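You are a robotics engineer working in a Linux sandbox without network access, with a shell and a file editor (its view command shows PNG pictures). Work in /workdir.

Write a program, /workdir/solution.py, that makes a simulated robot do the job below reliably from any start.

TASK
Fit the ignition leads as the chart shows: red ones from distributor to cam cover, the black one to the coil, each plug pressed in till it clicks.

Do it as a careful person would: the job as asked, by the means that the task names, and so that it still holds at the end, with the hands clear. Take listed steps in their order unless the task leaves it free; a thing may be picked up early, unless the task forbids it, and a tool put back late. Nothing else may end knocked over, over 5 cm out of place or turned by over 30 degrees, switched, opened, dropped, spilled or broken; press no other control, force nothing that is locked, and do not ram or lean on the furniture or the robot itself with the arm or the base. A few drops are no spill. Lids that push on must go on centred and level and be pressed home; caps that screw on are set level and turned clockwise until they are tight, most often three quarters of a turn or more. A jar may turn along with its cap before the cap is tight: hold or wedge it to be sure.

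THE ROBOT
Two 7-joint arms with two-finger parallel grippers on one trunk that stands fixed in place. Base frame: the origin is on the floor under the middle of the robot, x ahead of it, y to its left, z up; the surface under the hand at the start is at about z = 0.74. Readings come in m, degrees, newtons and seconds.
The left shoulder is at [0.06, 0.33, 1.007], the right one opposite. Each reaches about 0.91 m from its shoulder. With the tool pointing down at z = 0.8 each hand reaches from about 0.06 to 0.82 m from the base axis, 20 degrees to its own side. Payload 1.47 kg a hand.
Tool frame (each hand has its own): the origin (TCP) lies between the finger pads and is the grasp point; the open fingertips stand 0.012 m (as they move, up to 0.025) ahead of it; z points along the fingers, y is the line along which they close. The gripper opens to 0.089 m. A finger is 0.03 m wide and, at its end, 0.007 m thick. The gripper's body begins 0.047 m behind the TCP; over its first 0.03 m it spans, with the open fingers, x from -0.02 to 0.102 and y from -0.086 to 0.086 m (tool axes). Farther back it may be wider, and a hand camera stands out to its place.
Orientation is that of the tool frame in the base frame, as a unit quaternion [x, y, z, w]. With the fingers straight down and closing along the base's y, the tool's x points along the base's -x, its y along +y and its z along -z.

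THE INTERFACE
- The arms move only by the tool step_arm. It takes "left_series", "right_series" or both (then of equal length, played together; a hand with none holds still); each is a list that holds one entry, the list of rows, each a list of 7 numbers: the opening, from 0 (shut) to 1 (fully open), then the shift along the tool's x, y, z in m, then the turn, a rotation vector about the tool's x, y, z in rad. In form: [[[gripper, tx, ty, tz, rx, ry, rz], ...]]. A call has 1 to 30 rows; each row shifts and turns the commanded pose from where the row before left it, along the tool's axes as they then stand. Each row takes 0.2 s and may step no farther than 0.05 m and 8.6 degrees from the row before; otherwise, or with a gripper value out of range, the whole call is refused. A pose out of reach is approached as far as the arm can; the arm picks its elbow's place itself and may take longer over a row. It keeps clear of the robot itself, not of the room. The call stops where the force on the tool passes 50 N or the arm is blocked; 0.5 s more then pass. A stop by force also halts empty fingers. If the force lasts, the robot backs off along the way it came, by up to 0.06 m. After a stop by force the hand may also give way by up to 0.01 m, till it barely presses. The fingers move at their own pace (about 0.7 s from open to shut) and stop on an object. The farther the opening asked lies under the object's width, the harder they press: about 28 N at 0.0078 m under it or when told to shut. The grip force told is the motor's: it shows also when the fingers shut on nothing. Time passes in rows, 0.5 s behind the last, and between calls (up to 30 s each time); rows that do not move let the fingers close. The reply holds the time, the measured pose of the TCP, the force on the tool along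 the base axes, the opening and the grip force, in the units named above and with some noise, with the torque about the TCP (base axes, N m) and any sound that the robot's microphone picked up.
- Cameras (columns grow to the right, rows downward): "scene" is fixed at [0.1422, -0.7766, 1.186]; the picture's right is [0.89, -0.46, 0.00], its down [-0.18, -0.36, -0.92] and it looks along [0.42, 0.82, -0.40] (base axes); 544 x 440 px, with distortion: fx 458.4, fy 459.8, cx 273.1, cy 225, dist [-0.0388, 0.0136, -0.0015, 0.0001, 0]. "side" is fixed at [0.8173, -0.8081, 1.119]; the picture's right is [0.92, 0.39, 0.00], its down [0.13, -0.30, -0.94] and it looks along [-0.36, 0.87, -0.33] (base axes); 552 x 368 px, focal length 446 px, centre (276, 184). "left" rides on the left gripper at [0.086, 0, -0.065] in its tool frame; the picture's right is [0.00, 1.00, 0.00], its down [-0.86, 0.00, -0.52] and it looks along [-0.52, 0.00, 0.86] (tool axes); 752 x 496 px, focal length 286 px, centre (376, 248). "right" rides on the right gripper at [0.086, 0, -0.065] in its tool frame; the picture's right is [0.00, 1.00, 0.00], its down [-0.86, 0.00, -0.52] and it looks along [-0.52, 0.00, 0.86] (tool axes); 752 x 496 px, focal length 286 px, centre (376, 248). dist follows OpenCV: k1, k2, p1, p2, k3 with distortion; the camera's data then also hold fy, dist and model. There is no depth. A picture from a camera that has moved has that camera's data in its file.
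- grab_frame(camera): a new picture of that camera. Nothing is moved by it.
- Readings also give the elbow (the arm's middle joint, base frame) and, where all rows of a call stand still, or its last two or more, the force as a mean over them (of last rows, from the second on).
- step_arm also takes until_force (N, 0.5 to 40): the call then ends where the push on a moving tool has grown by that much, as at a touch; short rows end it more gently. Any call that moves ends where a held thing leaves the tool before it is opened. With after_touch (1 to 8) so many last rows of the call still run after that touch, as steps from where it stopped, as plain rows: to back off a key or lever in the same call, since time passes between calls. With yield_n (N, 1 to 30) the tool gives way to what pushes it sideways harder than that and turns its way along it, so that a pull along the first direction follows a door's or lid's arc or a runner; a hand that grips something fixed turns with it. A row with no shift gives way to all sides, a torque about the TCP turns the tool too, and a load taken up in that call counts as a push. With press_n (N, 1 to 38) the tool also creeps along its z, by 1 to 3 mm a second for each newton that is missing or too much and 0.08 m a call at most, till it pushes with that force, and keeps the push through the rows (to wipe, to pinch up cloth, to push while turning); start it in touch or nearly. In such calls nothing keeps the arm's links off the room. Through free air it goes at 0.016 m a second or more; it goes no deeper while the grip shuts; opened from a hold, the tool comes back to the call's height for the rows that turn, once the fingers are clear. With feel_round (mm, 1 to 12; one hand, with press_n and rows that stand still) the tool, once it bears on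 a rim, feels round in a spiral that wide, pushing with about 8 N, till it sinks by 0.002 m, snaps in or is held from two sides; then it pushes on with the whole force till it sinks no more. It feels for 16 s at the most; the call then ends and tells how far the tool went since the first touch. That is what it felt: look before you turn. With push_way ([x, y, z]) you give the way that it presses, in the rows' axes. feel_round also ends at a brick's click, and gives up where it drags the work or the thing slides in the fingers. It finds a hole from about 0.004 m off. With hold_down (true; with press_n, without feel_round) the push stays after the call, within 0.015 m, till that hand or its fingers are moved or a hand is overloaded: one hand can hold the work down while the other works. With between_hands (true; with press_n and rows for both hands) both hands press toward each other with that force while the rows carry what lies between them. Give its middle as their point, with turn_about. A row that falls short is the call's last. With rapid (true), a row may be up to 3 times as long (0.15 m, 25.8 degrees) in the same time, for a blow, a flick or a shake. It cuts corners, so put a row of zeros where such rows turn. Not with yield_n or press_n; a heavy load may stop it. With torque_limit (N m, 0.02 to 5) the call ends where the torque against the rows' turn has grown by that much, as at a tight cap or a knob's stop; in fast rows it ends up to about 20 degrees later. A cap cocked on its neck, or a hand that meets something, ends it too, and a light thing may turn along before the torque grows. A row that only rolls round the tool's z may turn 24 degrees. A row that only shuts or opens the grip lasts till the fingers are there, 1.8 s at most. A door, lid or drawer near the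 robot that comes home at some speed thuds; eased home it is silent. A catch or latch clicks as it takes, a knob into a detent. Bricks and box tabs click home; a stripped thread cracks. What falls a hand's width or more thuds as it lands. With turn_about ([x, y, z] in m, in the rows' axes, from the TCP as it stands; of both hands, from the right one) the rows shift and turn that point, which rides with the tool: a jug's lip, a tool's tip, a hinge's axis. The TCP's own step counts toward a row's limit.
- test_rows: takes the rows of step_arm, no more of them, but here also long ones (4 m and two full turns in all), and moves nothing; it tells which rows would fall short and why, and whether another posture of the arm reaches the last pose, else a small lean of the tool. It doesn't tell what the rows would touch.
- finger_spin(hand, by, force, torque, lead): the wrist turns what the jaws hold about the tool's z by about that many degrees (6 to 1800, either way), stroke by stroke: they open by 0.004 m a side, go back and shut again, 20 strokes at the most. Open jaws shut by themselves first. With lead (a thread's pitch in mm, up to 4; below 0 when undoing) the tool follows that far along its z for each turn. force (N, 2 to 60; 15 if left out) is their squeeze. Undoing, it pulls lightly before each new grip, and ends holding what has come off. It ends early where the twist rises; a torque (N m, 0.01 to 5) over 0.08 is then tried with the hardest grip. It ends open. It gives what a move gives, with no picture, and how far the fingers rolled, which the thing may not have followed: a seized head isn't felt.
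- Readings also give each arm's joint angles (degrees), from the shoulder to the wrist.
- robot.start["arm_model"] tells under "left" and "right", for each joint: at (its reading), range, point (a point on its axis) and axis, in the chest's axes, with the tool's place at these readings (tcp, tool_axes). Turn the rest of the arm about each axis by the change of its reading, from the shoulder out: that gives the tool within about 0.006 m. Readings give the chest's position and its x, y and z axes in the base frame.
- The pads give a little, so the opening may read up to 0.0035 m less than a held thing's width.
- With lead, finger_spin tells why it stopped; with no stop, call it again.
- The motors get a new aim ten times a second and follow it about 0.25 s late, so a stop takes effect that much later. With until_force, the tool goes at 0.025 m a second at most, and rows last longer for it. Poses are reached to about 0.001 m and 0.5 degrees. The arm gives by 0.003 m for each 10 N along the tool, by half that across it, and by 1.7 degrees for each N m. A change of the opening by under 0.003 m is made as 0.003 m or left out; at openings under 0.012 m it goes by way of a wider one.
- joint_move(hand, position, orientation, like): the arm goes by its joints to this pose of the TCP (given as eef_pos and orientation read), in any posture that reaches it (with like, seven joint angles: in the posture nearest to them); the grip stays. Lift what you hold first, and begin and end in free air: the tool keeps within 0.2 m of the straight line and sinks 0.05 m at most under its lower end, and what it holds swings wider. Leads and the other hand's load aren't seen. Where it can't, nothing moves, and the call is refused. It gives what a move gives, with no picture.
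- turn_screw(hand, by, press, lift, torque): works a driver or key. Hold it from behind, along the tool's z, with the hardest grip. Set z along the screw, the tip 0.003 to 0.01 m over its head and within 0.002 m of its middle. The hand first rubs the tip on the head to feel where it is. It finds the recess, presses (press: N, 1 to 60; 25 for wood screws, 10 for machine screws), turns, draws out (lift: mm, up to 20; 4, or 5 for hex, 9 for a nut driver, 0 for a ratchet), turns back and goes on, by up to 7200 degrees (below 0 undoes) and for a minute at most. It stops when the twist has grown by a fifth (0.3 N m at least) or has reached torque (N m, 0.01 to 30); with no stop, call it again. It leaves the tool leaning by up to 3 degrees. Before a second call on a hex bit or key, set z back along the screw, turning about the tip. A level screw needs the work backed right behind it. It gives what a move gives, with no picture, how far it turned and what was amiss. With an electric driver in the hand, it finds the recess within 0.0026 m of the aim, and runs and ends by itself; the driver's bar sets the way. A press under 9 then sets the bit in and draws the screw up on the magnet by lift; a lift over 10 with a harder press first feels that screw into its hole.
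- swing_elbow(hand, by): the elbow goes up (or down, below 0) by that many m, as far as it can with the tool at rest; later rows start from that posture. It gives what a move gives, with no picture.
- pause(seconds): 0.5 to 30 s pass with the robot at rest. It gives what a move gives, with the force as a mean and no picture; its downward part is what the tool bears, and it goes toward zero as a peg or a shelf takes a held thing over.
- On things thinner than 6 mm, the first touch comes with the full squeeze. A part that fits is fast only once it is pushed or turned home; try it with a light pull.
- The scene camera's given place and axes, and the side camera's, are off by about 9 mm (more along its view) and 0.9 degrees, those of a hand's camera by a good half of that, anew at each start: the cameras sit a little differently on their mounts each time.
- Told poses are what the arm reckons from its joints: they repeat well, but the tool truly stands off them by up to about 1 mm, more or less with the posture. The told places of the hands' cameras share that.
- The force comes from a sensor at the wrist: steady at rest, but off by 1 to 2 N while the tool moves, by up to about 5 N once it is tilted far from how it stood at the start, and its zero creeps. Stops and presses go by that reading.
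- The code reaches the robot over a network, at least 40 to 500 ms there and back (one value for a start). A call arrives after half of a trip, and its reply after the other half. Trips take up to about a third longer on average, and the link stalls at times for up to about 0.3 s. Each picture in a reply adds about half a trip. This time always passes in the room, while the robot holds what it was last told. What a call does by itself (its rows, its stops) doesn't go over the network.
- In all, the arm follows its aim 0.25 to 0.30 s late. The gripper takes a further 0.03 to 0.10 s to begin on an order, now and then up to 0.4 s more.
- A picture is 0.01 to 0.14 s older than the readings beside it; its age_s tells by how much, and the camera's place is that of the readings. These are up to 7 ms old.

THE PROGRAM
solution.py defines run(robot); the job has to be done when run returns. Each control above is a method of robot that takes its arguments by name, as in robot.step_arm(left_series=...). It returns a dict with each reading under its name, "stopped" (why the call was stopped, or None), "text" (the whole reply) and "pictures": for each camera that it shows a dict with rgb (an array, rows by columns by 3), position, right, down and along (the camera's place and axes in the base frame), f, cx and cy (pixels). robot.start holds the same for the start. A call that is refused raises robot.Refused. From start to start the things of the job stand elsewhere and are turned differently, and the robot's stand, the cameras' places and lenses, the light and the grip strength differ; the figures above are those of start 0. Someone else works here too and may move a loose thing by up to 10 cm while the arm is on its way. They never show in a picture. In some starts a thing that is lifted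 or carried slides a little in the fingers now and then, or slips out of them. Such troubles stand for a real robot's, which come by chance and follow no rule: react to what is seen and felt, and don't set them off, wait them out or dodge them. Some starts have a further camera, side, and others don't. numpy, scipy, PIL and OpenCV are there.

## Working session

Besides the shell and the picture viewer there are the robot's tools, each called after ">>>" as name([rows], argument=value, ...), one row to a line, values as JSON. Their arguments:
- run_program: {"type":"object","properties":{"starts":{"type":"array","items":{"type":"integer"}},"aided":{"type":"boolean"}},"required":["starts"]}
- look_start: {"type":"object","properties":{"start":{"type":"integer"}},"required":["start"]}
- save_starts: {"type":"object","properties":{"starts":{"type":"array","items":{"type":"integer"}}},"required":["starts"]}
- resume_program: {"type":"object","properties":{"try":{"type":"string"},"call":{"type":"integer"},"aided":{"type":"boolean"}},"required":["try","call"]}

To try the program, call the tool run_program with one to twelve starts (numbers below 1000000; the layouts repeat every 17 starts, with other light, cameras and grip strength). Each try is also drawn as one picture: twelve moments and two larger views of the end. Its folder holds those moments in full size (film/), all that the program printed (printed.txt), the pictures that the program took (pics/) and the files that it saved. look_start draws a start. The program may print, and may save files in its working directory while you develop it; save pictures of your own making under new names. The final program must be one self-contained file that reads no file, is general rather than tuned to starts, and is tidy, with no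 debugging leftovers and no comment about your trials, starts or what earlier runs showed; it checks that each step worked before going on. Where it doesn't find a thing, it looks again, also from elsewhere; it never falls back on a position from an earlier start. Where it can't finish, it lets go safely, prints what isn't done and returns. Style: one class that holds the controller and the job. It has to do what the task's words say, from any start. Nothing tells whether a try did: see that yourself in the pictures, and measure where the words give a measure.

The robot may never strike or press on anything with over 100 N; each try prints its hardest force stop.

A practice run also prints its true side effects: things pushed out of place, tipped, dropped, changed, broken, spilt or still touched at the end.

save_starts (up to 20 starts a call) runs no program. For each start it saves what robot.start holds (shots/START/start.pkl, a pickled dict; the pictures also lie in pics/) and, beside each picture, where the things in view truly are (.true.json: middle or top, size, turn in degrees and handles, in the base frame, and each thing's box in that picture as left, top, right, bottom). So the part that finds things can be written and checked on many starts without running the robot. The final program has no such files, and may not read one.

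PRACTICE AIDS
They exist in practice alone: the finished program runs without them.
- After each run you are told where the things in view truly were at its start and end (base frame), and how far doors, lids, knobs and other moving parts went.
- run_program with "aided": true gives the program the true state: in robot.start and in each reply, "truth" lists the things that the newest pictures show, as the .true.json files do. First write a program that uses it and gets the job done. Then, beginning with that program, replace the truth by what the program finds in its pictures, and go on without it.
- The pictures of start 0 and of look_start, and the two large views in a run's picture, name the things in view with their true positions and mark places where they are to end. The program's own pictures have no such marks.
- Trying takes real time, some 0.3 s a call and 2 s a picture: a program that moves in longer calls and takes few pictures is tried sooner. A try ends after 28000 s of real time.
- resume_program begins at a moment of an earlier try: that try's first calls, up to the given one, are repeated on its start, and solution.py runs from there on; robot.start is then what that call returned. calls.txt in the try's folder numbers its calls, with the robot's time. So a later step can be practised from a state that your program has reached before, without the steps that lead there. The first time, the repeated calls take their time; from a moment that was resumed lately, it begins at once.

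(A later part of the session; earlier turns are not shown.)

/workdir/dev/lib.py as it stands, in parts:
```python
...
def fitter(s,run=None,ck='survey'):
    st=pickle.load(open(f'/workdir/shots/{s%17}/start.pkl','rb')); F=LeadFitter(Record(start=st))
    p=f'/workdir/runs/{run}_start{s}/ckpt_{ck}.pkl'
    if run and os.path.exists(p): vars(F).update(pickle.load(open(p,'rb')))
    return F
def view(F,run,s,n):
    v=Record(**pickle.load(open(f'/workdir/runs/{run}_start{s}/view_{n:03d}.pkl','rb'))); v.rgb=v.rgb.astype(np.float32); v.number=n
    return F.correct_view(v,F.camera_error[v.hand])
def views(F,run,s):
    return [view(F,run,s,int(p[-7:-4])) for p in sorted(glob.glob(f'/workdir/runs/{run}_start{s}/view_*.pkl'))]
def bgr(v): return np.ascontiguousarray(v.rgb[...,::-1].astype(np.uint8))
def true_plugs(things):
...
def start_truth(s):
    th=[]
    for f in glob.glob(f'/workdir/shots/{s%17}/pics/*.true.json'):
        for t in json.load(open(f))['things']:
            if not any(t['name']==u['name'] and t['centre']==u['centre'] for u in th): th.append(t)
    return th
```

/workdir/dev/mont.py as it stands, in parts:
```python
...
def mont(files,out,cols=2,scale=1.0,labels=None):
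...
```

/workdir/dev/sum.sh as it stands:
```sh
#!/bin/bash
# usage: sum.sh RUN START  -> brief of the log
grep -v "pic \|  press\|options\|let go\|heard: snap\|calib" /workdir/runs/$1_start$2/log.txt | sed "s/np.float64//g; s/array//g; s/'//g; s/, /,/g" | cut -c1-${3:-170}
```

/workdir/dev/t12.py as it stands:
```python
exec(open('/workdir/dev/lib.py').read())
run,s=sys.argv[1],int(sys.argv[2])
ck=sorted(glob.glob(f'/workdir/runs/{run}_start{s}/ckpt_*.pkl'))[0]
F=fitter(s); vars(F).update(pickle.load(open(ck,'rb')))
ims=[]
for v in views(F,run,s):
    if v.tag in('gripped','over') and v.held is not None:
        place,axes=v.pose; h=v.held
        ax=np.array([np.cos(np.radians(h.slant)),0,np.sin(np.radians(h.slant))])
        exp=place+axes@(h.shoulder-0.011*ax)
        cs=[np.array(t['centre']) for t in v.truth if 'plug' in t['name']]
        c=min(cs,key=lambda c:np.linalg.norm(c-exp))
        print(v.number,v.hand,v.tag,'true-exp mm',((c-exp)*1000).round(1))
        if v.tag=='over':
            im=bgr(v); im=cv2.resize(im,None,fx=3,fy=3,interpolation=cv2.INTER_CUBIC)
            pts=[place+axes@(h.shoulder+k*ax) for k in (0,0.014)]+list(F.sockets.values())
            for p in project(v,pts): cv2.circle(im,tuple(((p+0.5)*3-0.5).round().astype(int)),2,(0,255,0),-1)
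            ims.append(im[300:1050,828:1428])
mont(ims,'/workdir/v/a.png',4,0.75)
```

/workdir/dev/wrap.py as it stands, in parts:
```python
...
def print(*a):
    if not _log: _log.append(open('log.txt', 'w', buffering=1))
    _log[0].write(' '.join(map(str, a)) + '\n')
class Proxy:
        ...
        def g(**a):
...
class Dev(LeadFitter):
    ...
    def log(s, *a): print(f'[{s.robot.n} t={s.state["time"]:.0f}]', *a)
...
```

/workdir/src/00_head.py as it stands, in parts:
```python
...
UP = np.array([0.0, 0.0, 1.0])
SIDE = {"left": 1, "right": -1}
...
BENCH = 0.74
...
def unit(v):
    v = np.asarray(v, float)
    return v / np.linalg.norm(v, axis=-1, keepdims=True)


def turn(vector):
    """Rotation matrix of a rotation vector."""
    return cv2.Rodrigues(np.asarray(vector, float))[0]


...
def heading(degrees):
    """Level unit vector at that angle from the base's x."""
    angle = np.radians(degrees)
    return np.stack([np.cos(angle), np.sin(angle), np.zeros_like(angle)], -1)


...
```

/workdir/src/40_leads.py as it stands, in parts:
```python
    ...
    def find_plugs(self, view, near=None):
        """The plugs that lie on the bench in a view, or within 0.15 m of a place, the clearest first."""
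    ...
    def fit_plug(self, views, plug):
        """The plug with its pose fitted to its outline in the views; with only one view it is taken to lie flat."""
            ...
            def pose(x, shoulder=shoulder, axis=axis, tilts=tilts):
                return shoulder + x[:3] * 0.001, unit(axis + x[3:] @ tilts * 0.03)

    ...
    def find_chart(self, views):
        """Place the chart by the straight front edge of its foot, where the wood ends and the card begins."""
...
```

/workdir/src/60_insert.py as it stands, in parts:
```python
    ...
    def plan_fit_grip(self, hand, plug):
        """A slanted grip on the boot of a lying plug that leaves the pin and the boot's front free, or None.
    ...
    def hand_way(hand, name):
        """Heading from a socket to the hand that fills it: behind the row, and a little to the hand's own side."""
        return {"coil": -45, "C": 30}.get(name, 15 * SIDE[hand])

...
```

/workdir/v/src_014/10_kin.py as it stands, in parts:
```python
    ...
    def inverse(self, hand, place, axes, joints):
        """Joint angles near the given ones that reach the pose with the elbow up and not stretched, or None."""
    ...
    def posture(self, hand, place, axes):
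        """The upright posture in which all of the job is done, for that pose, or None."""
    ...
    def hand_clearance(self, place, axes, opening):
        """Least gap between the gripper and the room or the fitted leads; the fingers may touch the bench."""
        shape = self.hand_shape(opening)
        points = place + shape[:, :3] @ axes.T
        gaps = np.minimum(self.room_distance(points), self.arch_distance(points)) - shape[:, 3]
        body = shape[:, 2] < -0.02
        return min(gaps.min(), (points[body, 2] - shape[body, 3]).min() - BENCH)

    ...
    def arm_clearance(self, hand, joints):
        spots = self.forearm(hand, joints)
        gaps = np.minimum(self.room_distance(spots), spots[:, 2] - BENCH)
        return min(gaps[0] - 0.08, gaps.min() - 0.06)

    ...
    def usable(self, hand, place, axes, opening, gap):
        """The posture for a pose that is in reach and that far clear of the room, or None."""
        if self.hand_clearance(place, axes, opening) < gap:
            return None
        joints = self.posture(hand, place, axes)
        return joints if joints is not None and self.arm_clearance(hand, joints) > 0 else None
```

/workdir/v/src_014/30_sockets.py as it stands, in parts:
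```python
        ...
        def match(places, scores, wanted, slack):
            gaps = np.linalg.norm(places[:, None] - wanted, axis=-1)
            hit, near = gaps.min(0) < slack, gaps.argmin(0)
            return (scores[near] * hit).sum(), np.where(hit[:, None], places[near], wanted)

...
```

```bash
cd /workdir; sed -n '/\[82 t/,/\[91 t/p' runs/015_start20/log.txt | cut -c1-200; cat > dev/t16.py <<'EOF'
exec(open('/workdir/dev/lib.py').read())
F=fitter(20,'015'); vs=views(F,'015',20)
L=[v for v in vs if 'scan' in v.caller][:12]
for a,b in zip(L[::2],L[1::2]):
    F.find_chart([a,b]); print(a.number,F.chart)
for v in vs[14:30]:
    if 'approach' in v.caller:
        print(v.number,v.pose[0],[(p.colour,p.shoulder[:2],round(float(p.score),2)) for p in F.find_plugs(v)])
mont([bgr(v) for v in vs if v.number in (19,20,21,22,23,24)],'/workdir/v/a.png',3,0.8)
EOF
python3 dev/t16.py
```

```text
[82 t=146] pic 21 right 
[82 t=146] scan [('r', 0.565, -0.413, 78), ('b', 0.682, 0.169, 84), ('r', 0.474, -0.411, 84), ('r', 0.637, -0.617, -60), ('b', 0.707, -0.191, -78), ('r', 0.441, -0.525, 78), ('r', 0.587, -0.009, 78)]
[82 t=146] options [('right', [0.707, -0.191], 2.4)]
[86 t=154] pic 22 right 
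[86 t=154] approach right black [ 0.7074 -0.1907] None
[90 t=162] pic 23 left 
[91 t=162] pic 24 right 
11 namespace(middle=array([ 0.7241, -0.0443,  0.742 ]), facing=array([-0.9969, -0.0785, -0.    ]))
14 namespace(middle=array([ 0.7241, -0.0443,  0.742 ]), facing=array([-0.9969, -0.0785, -0.    ]))
17 namespace(middle=array([ 0.7241, -0.0443,  0.742 ]), facing=array([-0.9969, -0.0785, -0.    ]))
20 namespace(middle=array([ 0.7241, -0.0443,  0.742 ]), facing=array([-0.9969, -0.0785, -0.    ]))
23 namespace(middle=array([ 0.7241, -0.0443,  0.742 ]), facing=array([-0.9969, -0.0785, -0.    ]))
26 namespace(middle=array([ 0.7241, -0.0443,  0.742 ]), facing=array([-0.9969, -0.0785, -0.    ]))
16 [ 0.5137 -0.1876  0.8175] [('red', array([ 0.508 , -0.2047]), 1.3), ('red', array([ 0.6714, -0.3267]), 1.26), ('black', array([ 0.7107, -0.1944]), 1.13)]
19 [ 0.6027 -0.3385  0.818 ] [('red', array([ 0.598 , -0.3607]), 1.3), ('red', array([ 0.4741, -0.4131]), 1.3)]
22 [ 0.6964 -0.171   0.8217] [('black', array([ 0.7134, -0.1947]), 1.21)]
25 [ 0.6962 -0.1735  0.8215] [('black', array([ 0.7134, -0.1967]), 1.22)]
28 [ 0.6966 -0.1711  0.8222] [('black', array([ 0.7134, -0.1947]), 1.24)]
```

View /workdir/v/a.png

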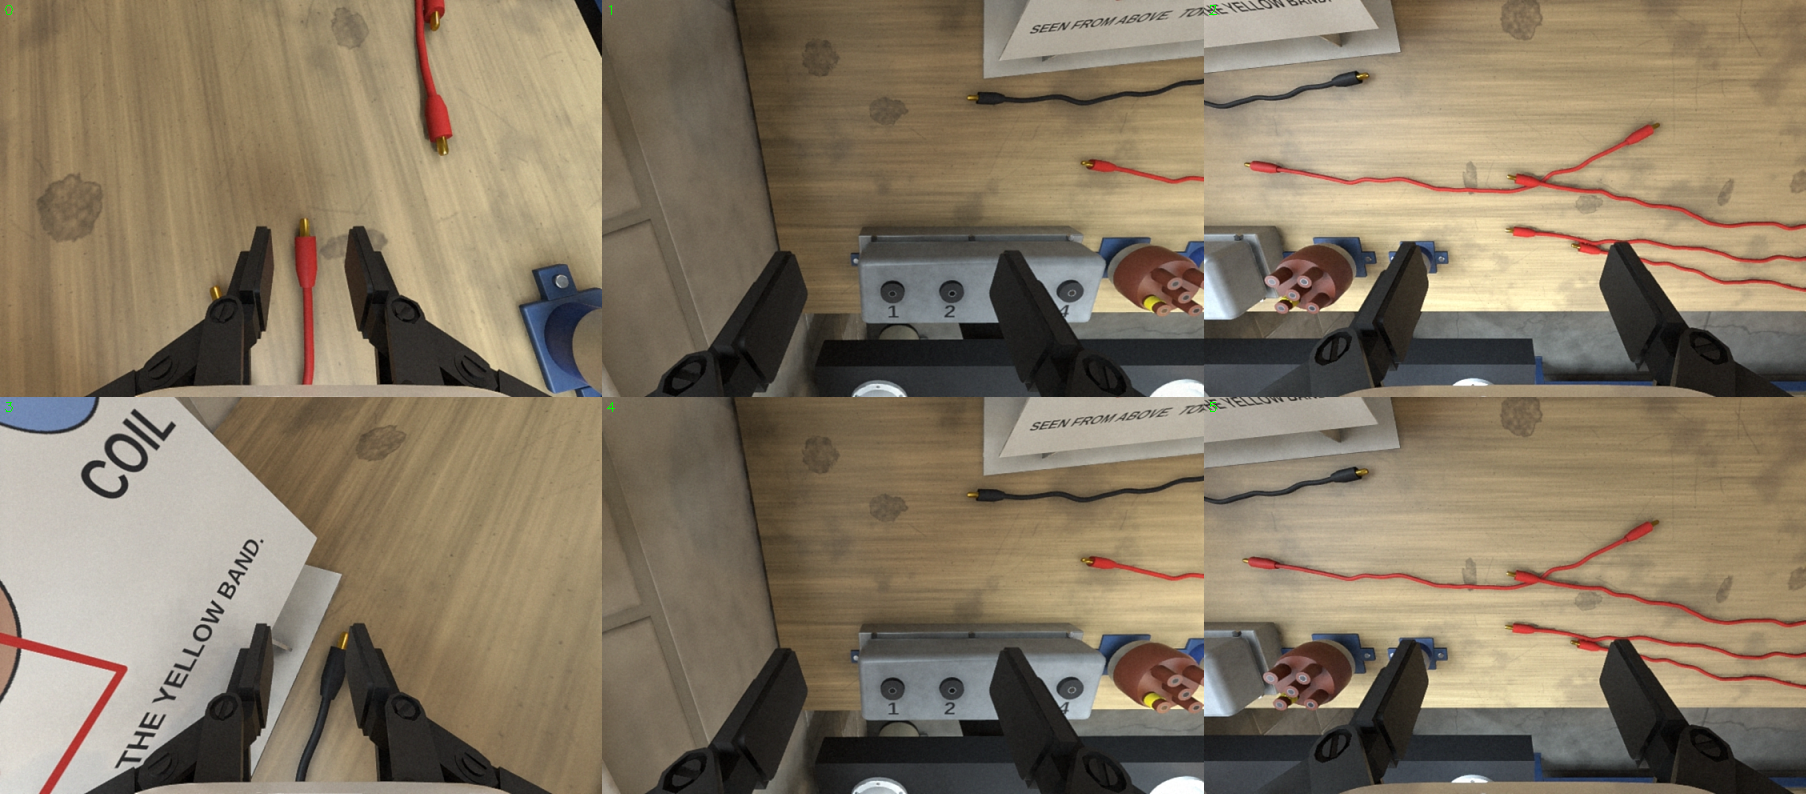

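```bash
cd /workdir; cat > dev/t17.py <<'EOF'
exec(open('/workdir/dev/lib.py').read())
F=fitter(20,'015'); V={n:view(F,'015',20,n) for n in (20,21,22)}
F.find_chart([V[20],V[21]]); c=F.chart
def tri(obs):
    A=np.zeros((3,3));b=np.zeros(3)
    for n,p in obs:
        v=V[n]; r=unit(v.axes@np.r_[(np.array(p)-v.centre)/v.f,1]); M=np.eye(3)-np.outer(r,r); A+=M;b+=M@v.place
    return np.linalg.solve(A,b)
for name,o in (('panel',[(22,(395,176)),(21,(217,35))]),('foot',[(22,(426,221)),(21,(245,65))])):
    p=tri(o); print(name,p,'behind',-(p-c.middle)@c.facing,'beside',(p-c.middle)@np.cross(UP,c.facing),'up',p[2]-BENCH)
print([t for t in start_truth(20) if 'chart' in t['name']][:1])
for s in range(17):
    t=[t for t in start_truth(s) if 'chart' in t['name']]
    pl=[np.array(u['centre']) for u in start_truth(s) if 'plug' in u['name']]
    if t:
        t=t[0]; a=np.radians(t.get('yaw',t.get('turn',0))+90); n=np.array([np.cos(a),np.sin(a),0]); e=np.cross(UP,n); m=np.array(t['centre'])
        d=sorted([(round(float(-(p-m)@n-0.079),3),round(float((p-m)@e),2)) for p in pl if abs((p-m)@e)<0.3])
        print(s,m,round(np.degrees(a)),d[:3])
EOF
python3 dev/t17.py
python3 - <<'EOF'
import cv2
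a=cv2.imread('/workdir/runs/015_start20/f01_x.png')
im=cv2.imread('/workdir/shots/3/pics/000_side.png') if a is None else a
cv2.imwrite('/workdir/v/a.png',cv2.resize(im[:, 250:],None,fx=3,fy=3,interpolation=cv2.INTER_CUBIC))
EOF
```

```text
panel [ 0.75   -0.2539  0.7962] behind 0.009394587338941194 beside 0.21105053882859953 up 0.056177303382827226
foot [ 0.7412 -0.255   0.7437] behind 0.0005310251317225761 beside 0.21141803836599002 up 0.0037259628878223428
[]
1 [ 0.747 -0.017  0.904] -3 [(0.011, -0.26), (0.047, 0.13), (0.051, -0.21)]
12 [0.811 0.104 0.904] -7 [(0.055, 0.02), (0.082, 0.15), (0.125, 0.15)]
13 [0.736 0.194 0.904] 0 [(0.041, 0.0), (0.075, 0.13), (0.174, 0.19)][ WARN:0@0.007] global loadsave.cpp:275 findDecoder imread_('/workdir/runs/015_start20/f01_x.png'): can't open/read file: check file path/integrity
```

View /workdir/v/a.png

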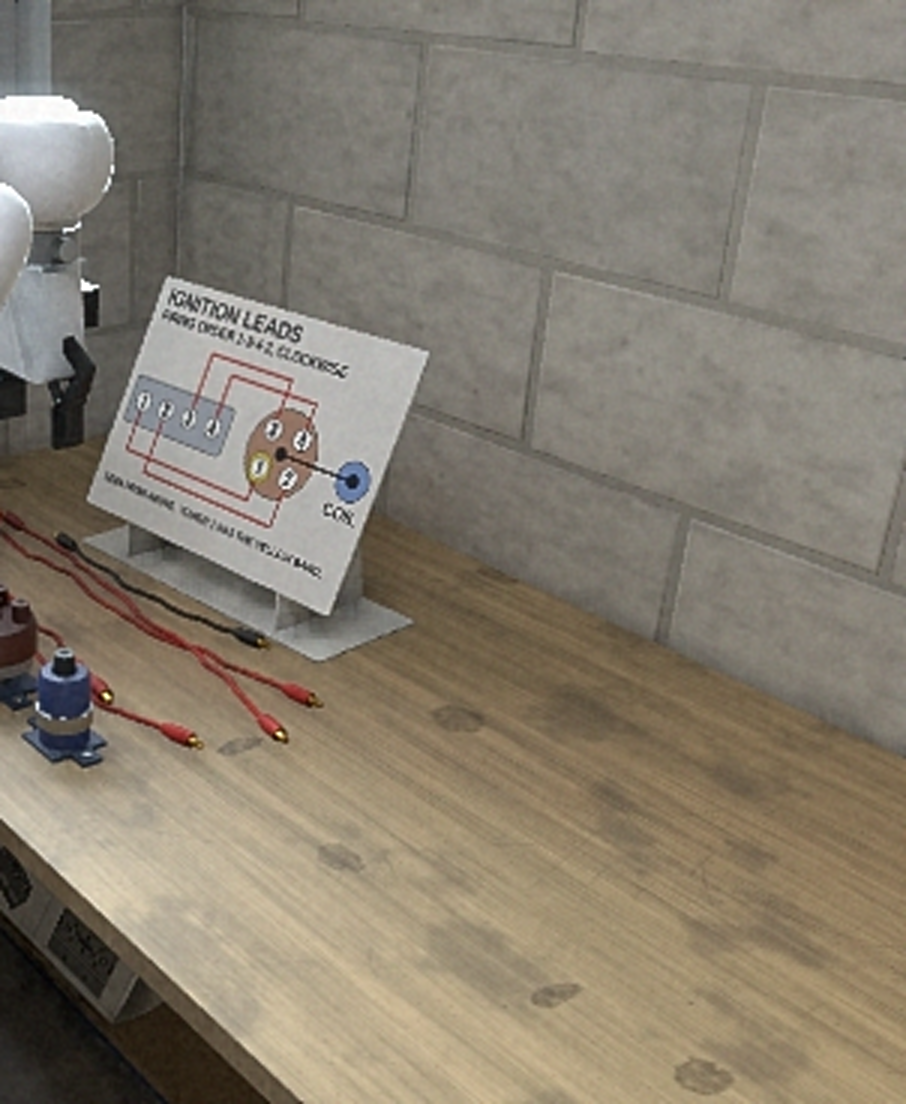

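```bash
cd /workdir; grep -h "approach" runs/015_start*/log.txt | awk '{for(i=1;i<=NF;i++) if($i=="moved") print $(i+1)}' | sort -n | uniq -c | tail -8 | tr '\n' ';'; echo; grep "approach.*None\|take .* False" runs/015_start{17,22,27,30,31}/log.txt | cut -c1-170; grep -h "step_arm\|REFUSED\|joint_move" runs/015_start*/log.txt | sed 's/^.*\] step_arm/step_arm/; s/[0-9.]\+/N/g' | sort | uniq -c | sort -rn | cut -c1-260 | head; for s in 22 27 30 31; do python3 dev/t12.py 015 $s | grep over | awk '{$1="";$3="";$4="";$5=""; printf "%s;", $0}'; echo; done
cat > dev/t18.py <<'EOF'
exec(open('/workdir/dev/lib.py').read())
F=fitter(20,'015'); V={n:view(F,'015',20,n) for n in (20,21,22)}
F.find_chart([V[20],V[21]]); c=F.chart; v=V[22]; r=v.axes@np.r_[(np.array((225,0))-v.centre)/v.f,1]; e=np.cross(UP,c.facing)
p=v.place+r*(0.211-(v.place-c.middle)@e)/(r@e); print('edge',-(p-c.middle)@c.facing,p[2]-BENCH)
for s,ck in ((17,'bothC'),(22,'bothC'),(30,'bothC'),(30,'bothS1')):
    F=fitter(s,'015',ck); 
    for hand in SIDE:
        sh,way,_=F.held[hand].lay; plug=Record(shoulder=sh,axis=heading(way),colour=F.held[hand].colour); g=F.plan_fit_grip(hand,plug)
        if g is None: continue
        j0=F.posture(hand,g.place+0.05*UP,g.axes); out=[]
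        for roll in (-24,-12,12,24):
            spin=turn(plug.axis*np.radians(roll)); pose=sh+spin@(g.place+0.05*UP-sh),spin@g.axes
            j=F.inverse(hand,*pose,j0)
            out.append((roll,round(float(F.hand_clearance(*pose,0.04)),3),F.posture(hand,*pose) is not None,j is not None and round(float(F.arm_clearance(hand,j)),3)))
        print(s,ck,hand,out)
EOF
python3 dev/t18.py
```

```text
     35 3;     11 4;     10 5;      7 6;      3 7;      3 8;      4 9;      1 15;
runs/015_start31/log.txt:[230 t=300] take right False [ 0.4859 -0.4329  0.7678] dz 0.0 open 0.027 lift 0.0 lean 40 cost 0.0 -> 0.0272
     48 step_arm None ['heard: snap']
     10 step_arm None ['heard: pop']
 right    [-0.4 -0.1 -0.4]; left    [ 0.7 0. -0.7]; right    [ 1.6 -0.8 0.6]; left    [0.8 1. 0.7]; left    [ 0.5 0.9 -0.5]; right    [ 2.5 -3.5 -0.2]; left    [ 0.1 0.3 -0.5]; right    [ 2.6 -3.6 0.3]; left    [ 0.6 0.4 -0.8]; right    [ 3.1 -3.5 1. ]; left    [ 0.3 0.2 -0.3]; right    [ 1.9 -1.7 0.2]; left    [-0.7 -0.1 -1.6]; right    [ 1.6 -2.1 -0.2]; left    [ 0.2 0.4 -0.1]; right    [ 1.5 -2.5 1.5];
 right    [ 0. -0.5 1.7]; left    [0.1 0.1 1. ]; right    [0.1 0.5 2.1]; left    [1. 0.2 1. ]; left    [-0.3 0.3 -0.5]; right    [-0.3 0.5 -0. ]; right    [0.9 0.3 1.3]; left    [0.1 0.3 1.3]; right    [ 0. -0.2 1.3]; left    [0.6 0.5 0.5];
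 right    [-0.8 0.9 1.1]; left    [ 0.3 -0.1 -0.6]; right    [-0.8 0.3 1.2]; left    [-0. 0.2 -0.7]; left    [ 0.1 -0.4 -1.2]; right    [ 2.9 -3.1 1.7]; left    [ 0.1 0.2 -1.9]; right    [-0. 0.1 0.7]; right    [-0.3 0.2 0.2]; left    [ 0.7 0.3 -1.4]; right    [ 0.1 -0.1 0.4]; left    [ 1.1 -0.3 -0.3];
 right    [0.4 0.2 0.4]; left    [ 1.1 0.2 -0.6]; right    [-0.2 -0.7 -0.1]; left    [ 1.1 0.6 -0.9]; left    [-1.2 0.2 -0.8]; right    [-0.1 0.2 -0.3]; right    [-0.1 -0.1 0.6]; left    [ 0.1 -0.1 -0.1]; right    [ 0.8 -0.1 1.4]; left    [ 0.5 0.2 -0.5];
edge 0.049120473957460505 0.15038811993350443
17 bothC left [(-24, 0.019, False, False), (-12, 0.034, True, 0.105), (12, 0.07, True, 0.127), (24, 0.058, False, False)]
17 bothC right [(-24, 0.071, True, 0.143), (-12, 0.086, True, 0.154), (12, 0.005, True, 0.109), (24, -0.039, True, 0.094)]
22 bothC left [(-24, -0.011, False, False), (-12, 0.003, True, 0.098), (12, 0.044, True, 0.111), (24, 0.056, False, False)]
22 bothC right [(-24, 0.069, True, 0.129), (-12, 0.056, True, 0.142), (12, -0.035, True, 0.102), (24, -0.055, True, 0.089)]
30 bothC left [(-24, 0.006, False, False), (-12, 0.027, True, 0.107), (12, 0.037, True, 0.126), (24, 0.018, True, 0.103)]
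30 bothC right [(-24, 0.053, True, 0.154), (-12, 0.073, True, 0.159), (12, -0.015, True, 0.113), (24, -0.062, True, 0.096)]
30 bothS1 left [(-24, 0.022, False, False), (-12, 0.037, True, 0.112), (12, 0.026, True, 0.111), (24, 0.006, True, 0.069)]
30 bothS1 right [(-24, -0.037, False, False), (-12, -0.008, True, 0.065), (12, 0.049, True, 0.132), (24, 0.058, True, 0.107)]
```

```bash
cd /workdir; sed -n '684,688p' runs/015_start17/calls.txt | cut -c1-400; grep "pic" runs/015_start17/log.txt | grep "^\[351 \|^\[685 "; cat > dev/t18.py <<'EOF'
exec(open('/workdir/dev/lib.py').read())
F=fitter(17,'015','bothC')
import re
for l in open('/workdir/runs/015_start17/log.txt'):
    m=re.match(r'\[(351|685) t=\d+\] pic (\d+)',l)
    if m:
        v=view(F,'015',17,int(m[2])); p=[p for p in F.find_plugs(v) if p.colour=='black'][0]; p=F.fit_plug([v],p); print(p, v.pose)
        for roll in (-24,24):
            spin=turn(p.axis*np.radians(roll)); pose=p.shoulder+spin@(v.pose[0]-p.shoulder),spin@v.pose[1]
            print(roll,F.hand_clearance(*pose,0.04),F.posture(hand:='right',*pose), F.usable('right',*pose,0.04,0.01))
EOF
python3 dev/t18.py
```

```text
684 844.4 s joint_move
685 844.6 s grab_frame
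686 846.4 s step_arm
687 847.7 s step_arm
688 848.8 s step_arm
[351 t=493] pic 60 right 
[685 t=844] pic 69 right 
namespace(colour='black', shoulder=array([ 0.6002, -0.1235,  0.748 ]), axis=array([-0.0047, -1.    , -0.0012]), score=np.float32(1.2802885), misfit=np.float64(0.01993767505759229)) (array([ 0.5975, -0.0972,  0.8186]), array([[ 0.0014, -1.    ,  0.0003],
       [-0.8844, -0.0014, -0.4666],
       [ 0.4666,  0.0003, -0.8844]]))
-24 0.07164078099654736 None None
24 0.0011535614370510455 [ 0.6545  0.525  -0.0289  1.8755 -0.82    0.9129  2.8796] None
namespace(colour='black', shoulder=array([ 0.6151, -0.1068,  0.748 ]), axis=array([ 0.6632, -0.7484, -0.0008]), score=np.float32(1.3), misfit=np.float64(0.013284188354643794)) (array([ 0.5971, -0.0826,  0.8187]), array([[ 0.4382, -0.8672,  0.2366],
       [-0.765 , -0.498 , -0.4084],
       [ 0.472 , -0.0021, -0.8816]]))
-24 0.06871136354750551 [ 0.6571  1.1547 -0.0162  0.7625 -0.508   1.6922  1.6517] [ 0.6571  1.1547 -0.0162  0.7625 -0.508   1.6922  1.6517]
24 -0.02955003634492957 [ 0.5206  0.3843 -0.0496  2.1242 -1.0736  0.4281  2.5853] None
```

```bash
cd /workdir; dev/sum.sh 015 22 190 | sed -n '/CHECKPOINT survey/,/CHECKPOINT bothS1/p;/CHECKPOINT S2/,/CHECKPOINT bothC/p' | grep -v "tilt\|take .* True" | head -64
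```

```text
[24 t=47] CHECKPOINT survey calls 24
[26 t=47] scan [(r,0.728,-0.343,-84),(r,0.609,-0.377,-96),(r,0.697,0.241,90),(r,0.625,0.273,96),(b,0.764,-0.249,-84),(r,0.68,0.429,102),(r,0.569,-0.237,-90),(r,0.653,-0.195,-96),(r,0.553,0.3
[29 t=53] approach right red [ 0.5688 -0.237 ] moved 2 misfit 0.008
[46 t=80] scan [(r,0.728,-0.343,-84),(r,0.609,-0.379,-96),(r,0.697,0.241,90),(r,0.627,0.275,90),(b,0.764,-0.249,-84),(r,0.681,0.427,96),(r,0.653,-0.195,-96),(b,0.711,0.109,96),(r,0.476,-0.49
[49 t=86] approach right red [ 0.6095 -0.3789] moved 1 misfit 0.009
[66 t=113] scan [(r,0.557,-0.433,90),(b,0.764,-0.251,-84),(b,0.713,0.107,96),(r,0.476,-0.497,78),(r,0.676,-0.041,78),(r,0.513,-0.181,90)]
[69 t=118] approach right black [ 0.7642 -0.2509] moved 2 misfit 0.013
[83 t=139] scan [(b,0.693,-0.369,90),(r,0.557,-0.431,90),(r,0.472,-0.497,84),(r,0.488,-0.648,-114),(b,0.714,-0.741,-84),(r,0.678,-0.041,78),(r,0.513,-0.181,90)]
[86 t=145] approach right red [ 0.4875 -0.6479] moved 6 misfit 0.007
[102 t=168] scan [(b,0.693,-0.371,90),(r,0.604,-0.417,78),(r,0.56,-0.433,78),(r,0.472,-0.497,84),(b,0.714,-0.741,-84),(r,0.513,-0.181,90)]
[106 t=176] approach right red [ 0.5128 -0.181 ] moved 3 misfit 0.005
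[119 t=194] scan [(b,0.695,-0.369,90),(r,0.631,-0.348,72),(r,0.619,-0.31,72),(r,0.811,-0.596,-36),(r,0.474,-0.497,78),(b,0.716,-0.741,-84),(r,0.624,-0.051,78)]
[122 t=199] approach right red [ 0.8113 -0.5956] moved 4 misfit 0.007
[135 t=219] scan [(r,0.671,-0.405,60),(r,0.668,-0.37,66),(r,0.618,-0.443,84),(r,0.472,-0.497,84),(b,0.574,-0.728,66)]
[138 t=224] approach right red [ 0.6681 -0.3701] moved 2 misfit 0.038
[154 t=245] scan [(r,0.67,-0.404,66),(r,0.622,-0.443,78),(r,0.553,-0.561,-96),(r,0.472,-0.497,84),(r,0.62,0.067,84),(b,0.573,-0.728,72)]
[158 t=252] approach left red [0.6202 0.0669] moved 2 misfit 0.009
[174 t=274] scan [(r,0.67,-0.404,66),(r,0.622,-0.443,78),(r,0.619,0.337,90),(r,0.581,-0.289,-96),(r,0.472,-0.497,84),(b,0.574,-0.728,66)]
[178 t=281] approach left red [0.6188 0.337 ] moved 1 misfit 0.011
[196 t=304] approach right red [ 0.5835 -0.2629] moved 2 misfit 0.009
[207 t=316] CHECKPOINT bothS1 calls 207
[409 t=546] CHECKPOINT S2 calls 409
[411 t=546] scan [(r,0.622,-0.443,78),(r,0.472,-0.497,84),(b,0.574,-0.728,66)]
[414 t=551] approach right black [ 0.5741 -0.7281] moved 6 misfit 0.050
[428 t=575] scan [(b,0.605,-0.299,-90),(r,0.54,-0.485,-102),(r,0.772,0.098,66),(r,0.474,-0.497,78),(b,0.624,0.065,84)]
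[431 t=581] approach right red [ 0.5401 -0.4847] moved 2 misfit 0.007
[444 t=604] scan [(r,0.576,-0.437,78),(b,0.57,-0.567,-84),(b,0.58,-0.197,84),(r,0.472,-0.497,84)]
[448 t=610] approach right black [ 0.5802 -0.1971] moved 1 misfit 0.011
[464 t=631] scan [(b,0.607,-0.297,-90),(r,0.472,-0.497,84),(r,0.623,-0.168,72),(b,0.62,0.063,84),(r,0.519,-0.801,-96)]
[467 t=636] approach right red [ 0.5195 -0.8009] moved 9 misfit 0.008
[480 t=656] scan [(r,0.592,-0.441,78),(b,0.588,-0.567,-84),(r,0.472,-0.497,84)]
[484 t=659] scan [(b,0.588,-0.563,-84),(r,0.595,-0.44,72),(r,0.474,-0.495,78)]
[489 t=665] scan [(b,0.588,-0.565,-84),(r,0.474,-0.495,78),(r,0.592,-0.441,78)]
[494 t=671] scan [(b,0.586,-0.563,-84),(r,0.592,-0.441,78),(r,0.474,-0.495,78),(b,0.584,-0.197,84)]
[497 t=675] approach right black [ 0.5842 -0.1971] moved 2 misfit 0.013
[510 t=693] scan [(b,0.611,-0.297,-90),(r,0.472,-0.497,84),(r,0.625,-0.17,72),(b,0.619,0.063,90),(r,0.523,-0.801,-96)]
[513 t=699] approach right red [ 0.5235 -0.8009] moved 8 misfit 0.008
[526 t=717] scan [(r,0.597,-0.442,72),(b,0.59,-0.569,-84),(b,0.584,-0.197,84),(r,0.476,-0.497,78)]
[529 t=722] approach right black [ 0.5842 -0.1971] moved 2 misfit 0.013
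[542 t=741] scan [(b,0.613,-0.299,-90),(r,0.472,-0.497,84),(r,0.63,-0.17,66),(b,0.619,0.063,90),(r,0.523,-0.803,-96)]
[545 t=746] approach right red [ 0.5235 -0.8029] moved 9 misfit 0.008
[561 t=769] scan [(r,0.596,-0.441,78),(b,0.592,-0.567,-78),(b,0.582,-0.195,84),(r,0.474,-0.497,78)]
[565 t=775] approach right black [ 0.5822 -0.1951] moved 3 misfit 0.013
[578 t=793] scan [(b,0.613,-0.299,-90),(r,0.472,-0.497,84),(r,0.628,-0.172,66),(b,0.619,0.065,90),(r,0.521,-0.803,-96)]
[581 t=799] approach right red [ 0.5215 -0.8029] moved 8 misfit 0.007
[596 t=820] scan [(r,0.596,-0.441,78),(b,0.592,-0.557,-84),(r,0.472,-0.497,84),(b,0.582,-0.189,84)]
[599 t=825] approach right black [ 0.5822 -0.1891] moved 0 misfit 0.013
[612 t=845] scan [(b,0.613,-0.297,-90),(r,0.63,-0.18,66),(r,0.474,-0.497,78),(b,0.619,0.063,90),(r,0.521,-0.811,-96)]
[615 t=850] approach right red [ 0.5215 -0.8109] moved 9 misfit 0.008
[631 t=870] scan [(r,0.596,-0.441,78),(b,0.598,-0.529,-84),(r,0.472,-0.497,84),(b,0.583,-0.163,96)]
[634 t=876] approach right black [ 0.5835 -0.1631] moved 5 misfit 0.012
[650 t=896] scan [(b,0.611,-0.297,-90),(r,0.614,-0.207,78),(r,0.472,-0.497,84),(b,0.623,0.063,90),(r,0.521,-0.845,-96)]
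[653 t=902] approach right red [ 0.5215 -0.8449] moved 9 misfit 0.009
[667 t=922] scan [(r,0.59,-0.439,78),(b,0.611,-0.297,-90),(r,0.472,-0.497,84),(b,0.623,0.063,90)]
[671 t=929] approach left black [0.6228 0.063 ] moved 3 misfit 0.014
[688 t=950] scan [(r,0.588,-0.439,84),(b,0.622,0.209,78),(r,0.472,-0.497,84),(b,0.581,-0.149,-90)]
[691 t=956] approach right black [ 0.5808 -0.149 ] moved 5 misfit 0.010
[704 t=972] scan [(r,0.59,-0.439,78),(b,0.617,0.213,90),(r,0.472,-0.497,84),(b,0.619,-0.147,-90)]
[708 t=978] approach left black [0.6168 0.213 ] moved 1 misfit 0.012
[721 t=996] approach right black [ 0.6182 -0.1169] moved 5 misfit 0.019
[733 t=1007] CHECKPOINT bothC calls 733
```

```bash
cd /workdir; sed -n '/\[390 t/,/\[450 t/p' runs/015_start17/log.txt | grep -v pic | sed 's/\[[0-9]* t=[0-9]*\]//; s/  */ /g' | cut -c1-50 | paste - - - | head -24; echo; python3 - <<'EOF'
import re,glob
for f in sorted(glob.glob('/workdir/runs/015_start*/log.txt')):
    out=[];cur=None
    for l in open(f):
        if '] seat ' in l: cur=[l.split()[3],0,None,None]; out.append(cur)
        elif '] probe' in l: cur[1]+=1
        elif '  press' in l:
            m=re.search(r'press (\S+) \[\s*(\S+)\s+(\S+)\s+(\S+)\s*\] (\d+)',l)
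            if m and m[5]!='0':
                if cur[2] is None: cur[2]=m[1]
                cur[3]=(m[1],round(float(m[4])))
    print(f[-16:-8],' '.join(f"{c[0]}:{c[1]}p,{c[2]},{c[3] and c[3][0]}" for c in out))
EOF
```

```text
 seat coil [0. 0. 0.]	 probe 0 0	 press 1.6 [-0.1 -0.3 -0.1] 0
 press 3.5 [ 0.3 -0.6 0. ] 0	 press 3.8 [ 0.5 -0.4 1.6] 0	 press 4.3 [ 0.1 -0.4 5.4] 0
 press 4.6 [-0.3 -0.9 8.4] 0	 press 4.8 [-0.7 -1.6 13.8] 0	 probe 2.6 0
 press 2.7 [-0.2 -0.2 0. ] 0	 press 3.8 [ 0. -0.3 -0.1] 0	 press 5.0 [ 0.2 -2.3 2.5] 0
 press 5.1 [ 0.8 -1.6 5.2] 0	 press 5.4 [ 0.4 -1.7 7.8] 0	 press 5.6 [-1.7 -1.8 13.2] 0
 press 5.8 [ 0.3 -1.2 15.7] 0	 press 6.0 [-1.5 -0.7 18.4] 0	 press 6.3 [-0.8 -1.3 20.8] 0
 press 6.8 [-1.2 -2.2 25.3] 0	 press 6.9 [-2.2 -0.7 28.5] 0	 press 7.2 [-1.3 -1.4 31.1] 0
 press 7.9 [-0.4 -1.9 33.5] 0	 press 8.6 [ 0.7 -0.8 34.8] 0	 press 10.1 [ 0.6 -2.5 35.5] 0
 press 11.0 [ 2.6 -2.1 35.9] 0	 press 15.5 [ 3.4 -2.8 28.9] 0	 press 15.7 [ 3.5 -2.5 30.4] 0
 press 16.4 [ 1.5 -2.4 34.6] 0	 press 17.0 [ 1.3 -2.5 35.4] 0	 press 17.9 [ 1.8 -1. 37.5] 0
 probe -2.6 0	 press 2.4 [ 0. -0.1 0.3] 0	 press 3.2 [0.1 0. 0.4] 0
 press 4.5 [-0.4 -0.1 0.2] 0	 press 6.9 [-0.1 -0.2 0.3] 0	 press 7.9 [-0.2 0.2 0.2] 0
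 press 9.2 [-0.3 0.2 0.5] 0	 press 10.5 [-0.2 0.1 0.5] 0	 press 12.7 [-0.2 -0.1 0.2] 0
 press 13.6 [-0.5 0.3 0.5] 0	 press 15.6 [-0.2 -0.4 0.2] 0	 press 15.5 [-0.5 -0.3 3. ] 0
 press 15.9 [-0.7 -0.6 5.7] 0	 press 16.1 [-1.5 -1.2 10.9] 0	 press 16.4 [-0.9 0.4 13.1] 0
 press 16.5 [-1.1 0.1 15.8] 0	 press 16.7 [-2.4 -0.4 21.2] 0	 press 16.8 [-1.5 -1.5 23.7] 0
 press 17.8 [-1.5 -2.5 27. ] 0	 press 18.4 [ 0.5 -0.8 27.4] 0	

_start17 T1:1p,14.6,15.0 S1:1p,13.8,14.3 T2:1p,13.6,15.1 S2:1p,13.2,14.3 C:1p,13.4,13.4 coil:11p,None,None C:1p,13.3,13.3 coil:11p,None,None C:3p,13.1,13.1 coil:11p,None,None
_start20 
_start22 T1:1p,13.2,14.2 S1:1p,12.8,13.7 T2:3p,14.1,14.1 S2:1p,14.5,14.7 C:1p,14.1,14.1 coil:11p,None,None C:1p,14.0,14.1 coil:11p,None,None C:1p,13.8,13.9 coil:11p,None,None C:1p,13.5,13.6 coil:11p,None,None C:1p,13.4,13.4 coil:11p,None,None C:1p,13.9,14.0 coil:11p,None,None
_start27 T1:1p,15.1,15.5 S1:1p,14.4,14.9 T2:1p,14.9,15.6 S2:7p,13.9,14.6 C:1p,13.7,13.8 coil:1p,13.9,14.4 T3:1p,15.4,15.5 S3:3p,14.7,15.3 T4:1p,15.2,15.7 S4:1p,14.8,14.9
_start30 T1:1p,13.8,14.8 S1:3p,14.1,15.2 T2:1p,14.6,14.9 S2:3p,12.7,13.4 C:1p,12.1,12.6 coil:11p,None,None C:1p,12.1,12.1 coil:1p,13.4,14.0 T3:1p,14.2,14.4 S3:3p,13.0,13.2 T4:3p,14.5,14.6 S4:3p,12.7,13.2
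_start31 T1:1p,14.2,14.4 S1:1p,13.1,13.8 T2:1p,13.4,14.6 S2:1p,13.6,13.8 C:1p,12.6,12.7 coil:1p,12.6,13.6 T3:1p,14.3,14.5 S3:1p,12.7,13.4 T4:1p,13.8,14.7 S4:1p,12.4,13.8
```

```bash
cd /workdir; cat > dev/t19.py <<'EOF'
exec(open('/workdir/dev/lib.py').read())
import re
run=sys.argv[1]
for s in map(int,sys.argv[2:]):
    F=fitter(s,run); log=open(f'/workdir/runs/{run}_start{s}/log.txt').read().split('\n')
    seats=[]; 
    for l in log:
        m=re.search(r'pic (\d+) (\w+) over',l)
        if m: seats.append([int(m[1]),None,None,0])
        m=re.search(r'seat (\w+) \[(.*?)\]',l)
        if m: seats[-1][1]=m[1]; seats[-1][2]=np.array(m[2].split(),float)*1e-3
        if '] probe' in l: seats[-1][3]+=1
    last=view(F,run,s,len(glob.glob(f'/workdir/runs/{run}_start{s}/view_*.pkl')))
    C=np.round((F.sockets['C'][:2]-(0.02,-0.005))/0.05)*0.05+(0.02,-0.005)
    off=dict(C=(0,0),T1=(-.0219,.0219),T2=(-.0219,-.0219),T3=(.0219,.0219),T4=(.0219,-.0219),coil=(0,-.14),S4=(.008,.155),S3=(.008,.235),S2=(.008,.315),S1=(.008,.395))
    for n,name,d,k in seats:
        v=view(F,run,s,n); place,axes=v.pose; h=v.held
        ax=np.array([np.cos(np.radians(h.slant)),0,np.sin(np.radians(h.slant))])
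        exp=place+axes@(h.shoulder-0.011*ax); P=min(true_plugs(v.truth),key=lambda p:np.linalg.norm(p.centre-exp))
        e=(P.centre-exp); se=(F.sockets[name]+d)[:2]-(C+off[name]); w=heading(F.hand_way(v.hand,name))[:2]; a=np.array([-w[1],w[0]])
        f=lambda x:'(%5.1f,%5.1f)'%(x[:2]@w*1000,x[:2]@a*1000)
        print(s,name.ljust(4),k,'plug',f(e),'sight',f(se),'unsighted',f(se-d[:2]),'miss',f(e[:2]+se),'axis',None if P.axis is None else f(P.axis*0.0573))
EOF
python3 dev/t19.py 015 27 30 31
```

```text
27 T1   1 plug (  0.2, -0.4) sight (  0.0, -0.4) unsighted ( -0.0, -0.3) miss (  0.2, -0.8) axis (  5.0,  1.3)
27 S1   1 plug (  0.1,  0.1) sight (  1.3,  0.5) unsighted (  1.0,  0.6) miss (  1.4,  0.5) axis (  2.4, -0.6)
27 T2   1 plug ( -0.1,  0.5) sight ( -0.3, -0.4) unsighted (  0.1, -0.3) miss ( -0.3,  0.1) axis (  2.4,  0.6)
27 S2   7 plug (  1.0, -0.0) sight (  1.6,  0.4) unsighted (  1.1,  0.5) miss (  2.6,  0.4) axis (  4.8, -1.3)
27 C    1 plug ( -0.1,  0.4) sight (  1.5, -0.1) unsighted ( -0.1, -0.2) miss (  1.4,  0.3) axis (  0.0,  0.0)
27 coil 1 plug ( -0.6,  0.1) sight ( -0.3, -0.0) unsighted (  0.4, -0.1) miss ( -0.8,  0.1) axis (  3.5, -0.0)
27 T3   1 plug (  0.8,  0.5) sight ( -0.4, -0.3) unsighted (  0.1, -0.2) miss (  0.4,  0.3) axis (  2.4,  0.6)
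27 S3   3 plug (  0.1,  0.3) sight (  1.4,  0.6) unsighted (  1.1,  0.4) miss (  1.6,  0.9) axis (  0.0,  0.0)
27 T4   1 plug (  0.0, -0.2) sight (  0.1, -0.3) unsighted (  0.1, -0.3) miss (  0.2, -0.4) axis (  3.0, -1.8)
27 S4   1 plug (  0.7,  0.3) sight (  1.2,  0.4) unsighted (  1.2,  0.4) miss (  1.8,  0.7) axis (  2.4, -0.6)
30 T1   1 plug ( -1.0,  0.7) sight ( -0.2,  0.1) unsighted (  0.4,  0.5) miss ( -1.2,  0.8) axis (  2.4,  0.6)
30 S1   3 plug (  0.3, -0.2) sight (  0.8, -1.0) unsighted (  0.7, -0.6) miss (  1.1, -1.3) axis (  2.4, -0.6)
30 T2   1 plug ( -0.8,  0.1) sight ( -0.3,  0.1) unsighted (  0.3,  0.4) miss ( -1.1,  0.2) axis (  4.8,  1.3)
30 S2   3 plug (  0.0,  0.2) sight (  0.8, -0.6) unsighted (  0.6, -0.6) miss (  0.8, -0.4) axis (  0.0,  0.0)
30 C    1 plug ( -0.1, -0.4) sight (  0.8, -1.0) unsighted (  0.6,  0.0) miss (  0.7, -1.4) axis (  0.0,  0.0)
30 coil 11 plug (  4.3, -0.2) sight ( -0.2,  0.3) unsighted ( -0.2,  0.3) miss (  4.1,  0.1) axis (-19.9, -1.8)
30 C    1 plug (  0.2,  0.1) sight (  0.6,  0.0) unsighted (  0.6,  0.0) miss (  0.7,  0.1) axis ( -3.4, -0.9)
30 coil 1 plug ( -0.1,  0.1) sight ( -0.2,  0.3) unsighted ( -0.2,  0.3) miss ( -0.3,  0.4) axis (  0.0,  0.0)
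30 T3   1 plug ( -0.3,  0.1) sight ( -0.2,  0.2) unsighted (  0.4,  0.4) miss ( -0.6,  0.3) axis (  4.8,  1.3)
30 S3   3 plug (  0.7,  0.1) sight (  0.6, -1.0) unsighted (  0.4, -0.7) miss (  1.4, -0.8) axis (  2.3, -0.6)
30 T4   3 plug (  0.2, -0.1) sight (  0.3,  0.3) unsighted (  0.3,  0.3) miss (  0.5,  0.2) axis None
30 S4   3 plug (  1.0, -0.6) sight (  0.3, -0.7) unsighted (  0.3, -0.7) miss (  1.3, -1.3) axis None
31 T1   1 plug (  0.3,  0.3) sight ( -1.8,  0.1) unsighted ( -0.5, -0.0) miss ( -1.5,  0.4) axis (  4.8,  1.3)
31 S1   1 plug (  1.1, -0.1) sight ( -1.2, -0.5) unsighted ( -0.9, -0.5) miss ( -0.2, -0.6) axis (  2.4, -0.6)
31 T2   1 plug ( -0.0, -0.7) sight ( -1.7, -0.1) unsighted ( -0.6,  0.0) miss ( -1.7, -0.8) axis (  2.4,  0.6)
31 S2   1 plug (  1.3,  0.3) sight ( -1.2, -0.6) unsighted ( -0.9, -0.4) miss (  0.0, -0.3) axis (  2.4, -0.6)
31 C    1 plug ( -0.9,  0.8) sight ( -1.4, -0.8) unsighted ( -0.4,  0.4) miss ( -2.3,  0.0) axis (  0.0,  0.0)
31 coil 1 plug ( -0.2,  0.1) sight ( -2.0, -0.2) unsighted ( -0.7, -0.0) miss ( -2.2, -0.1) axis (  0.0,  0.0)
31 T3   1 plug ( -0.1, -0.1) sight ( -1.5,  0.2) unsighted ( -0.6, -0.0) miss ( -1.6,  0.1) axis (  3.0, -1.8)
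31 S3   1 plug (  0.1, -0.1) sight ( -1.4, -0.4) unsighted ( -0.9, -0.4) miss ( -1.3, -0.6) axis (  2.4, -0.6)
31 T4   1 plug (  0.8,  0.1) sight ( -0.6,  0.0) unsighted ( -0.6,  0.0) miss (  0.3,  0.1) axis (  3.0, -1.8)
31 S4   1 plug (  0.5,  0.0) sight ( -0.8, -0.2) unsighted ( -0.8, -0.2) miss ( -0.3, -0.2) axis (  0.0,  0.0)
```

```bash
cd /workdir; python3 - <<'EOF'
import re,glob
for s in (27,30):
    n=0
    for l in open(f'/workdir/runs/015_start{s}/log.txt'):
        if '] seat ' in l: name=l.split()[3]
        elif '] probe' in l:
            n+=1
            show = s==27 or n<8
            if show: print('\n',s,name,l.split()[3:],end=' ')
        elif '  press' in l and show:
            m=re.search(r'press (\S+) \[\s*(\S+)\s+(\S+)\s+(\S+)\s*\] (\d+)',l)
            print(f"{m[1]}/{float(m[4]):.0f}{'*' if m[5]!='0' else ''}",end=' ')
EOF
```

```text
 27 T1 ['0', '0'] 2.6/0 3.5/0 4.2/1 5.3/3 6.2/6 8.9/4 9.1/5 9.6/7 10.0/9 10.9/12 11.3/14 11.7/16 15.1/10* 15.5/13* 15.5/16* 
 27 S1 ['0', '0'] 1.7/-0 3.3/1 4.3/2 5.0/4 5.8/6 8.4/3 8.9/6 9.3/8 9.7/10 10.5/13 11.2/15 14.4/10* 14.9/13* 14.9/16* 
 27 T2 ['0', '0'] 2.0/-0 2.9/-0 4.4/1 5.3/4 5.6/4 7.5/3 8.9/4 9.4/7 9.8/9 10.3/11 11.1/14 11.6/16 14.9/11* 15.5/13* 15.6/16* 
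 27 S2 ['0', '0'] 1.3/4 1.4/6 1.5/9 1.6/14 
 27 S2 ['2.6', '0'] 1.1/3 1.2/6 1.3/11 1.4/14 
 27 S2 ['-2.6', '0'] 2.2/1 2.5/6 2.6/8 2.9/12 
 27 S2 ['0', '2.2'] 1.2/4 1.3/6 1.3/11 
 27 S2 ['0', '-2.2'] 1.3/2 1.4/7 1.4/9 1.5/14 
 27 S2 ['5', '0'] 1.3/2 1.4/6 1.6/9 1.6/11 
 27 S2 ['-5', '0'] 1.8/-0 3.4/2 4.5/3 5.5/4 5.9/7 8.3/5 8.4/8 8.7/11 9.2/14 9.8/16 10.5/18 11.2/21 13.9/16* 14.6/19* 
 27 C ['0', '0'] 2.0/1 3.2/3 3.8/4 4.6/6 7.0/4 7.4/6 8.0/8 8.5/11 8.8/13 9.2/15 9.5/16 12.3/13 13.7/15* 13.8/17* 
 27 coil ['0', '0'] 2.1/0 2.7/1 4.0/3 4.7/5 6.5/4 7.5/4 8.3/6 9.2/10 9.7/12 10.3/14 10.5/16 13.9/10* 14.4/15* 14.4/18* 
 27 T3 ['0', '0'] 2.0/-0 3.2/-0 4.7/2 5.5/4 5.7/4 8.7/3 9.1/5 9.5/6 10.0/10 10.3/11 11.1/14 11.4/15 15.4/10* 15.4/13* 15.5/17* 
 27 S3 ['0', '0'] 2.0/0 2.1/3 2.4/9 2.5/11 2.6/14 
 27 S3 ['2.6', '0'] 1.0/2 1.2/5 1.4/8 1.5/13 
 27 S3 ['-2.6', '0'] 1.6/0 2.7/0 3.5/2 4.5/3 6.1/6 8.3/4 8.8/5 9.4/8 10.0/10 10.6/13 11.3/15 14.7/10* 15.2/12* 15.3/17* 
 27 T4 ['0', '0'] 2.7/-0 3.6/1 4.7/2 5.5/4 6.5/6 8.3/3 9.4/6 9.5/7 9.9/9 10.8/12 11.1/14 11.6/16 15.2/10* 15.5/13* 15.7/18* 
 27 S4 ['0', '0'] 2.4/0 2.5/3 4.1/3 5.2/4 7.2/3 8.4/4 8.6/5 9.4/9 9.7/11 10.4/13 11.2/16 14.8/10* 14.8/13* 14.9/18* 
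 30 T1 ['0', '0'] 2.1/-0 2.9/1 4.2/3 5.1/4 7.0/3 7.8/3 8.6/7 8.8/7 9.8/9 10.0/12 11.0/16 13.8/11* 14.7/14* 14.8/17* 
 30 S1 ['0', '0'] 0.6/4 0.7/6 0.9/11 
 30 S1 ['2.6', '0'] -0.3/8 -0.2/11 
 30 S1 ['-2.6', '0'] 1.4/1 2.1/2 3.4/5 3.6/5 6.2/3 6.6/6 7.3/7 10.3/7 10.3/9 10.4/10 11.2/14 14.1/10* 15.1/11* 15.1/14* 15.2/18* 
 30 T2 ['0', '0'] 2.4/0 3.2/1 4.2/3 4.9/4 6.9/3 8.1/4 8.6/7 8.7/9 9.1/11 10.0/14 10.5/16 11.0/18 14.6/12* 14.9/16* 
 30 S2 ['0', '0'] 1.0/4 1.1/6 1.3/12 
 30 S2 ['2.6', '0'] 0.2/5 0.4/8 0.5/10 0.7/15 
```

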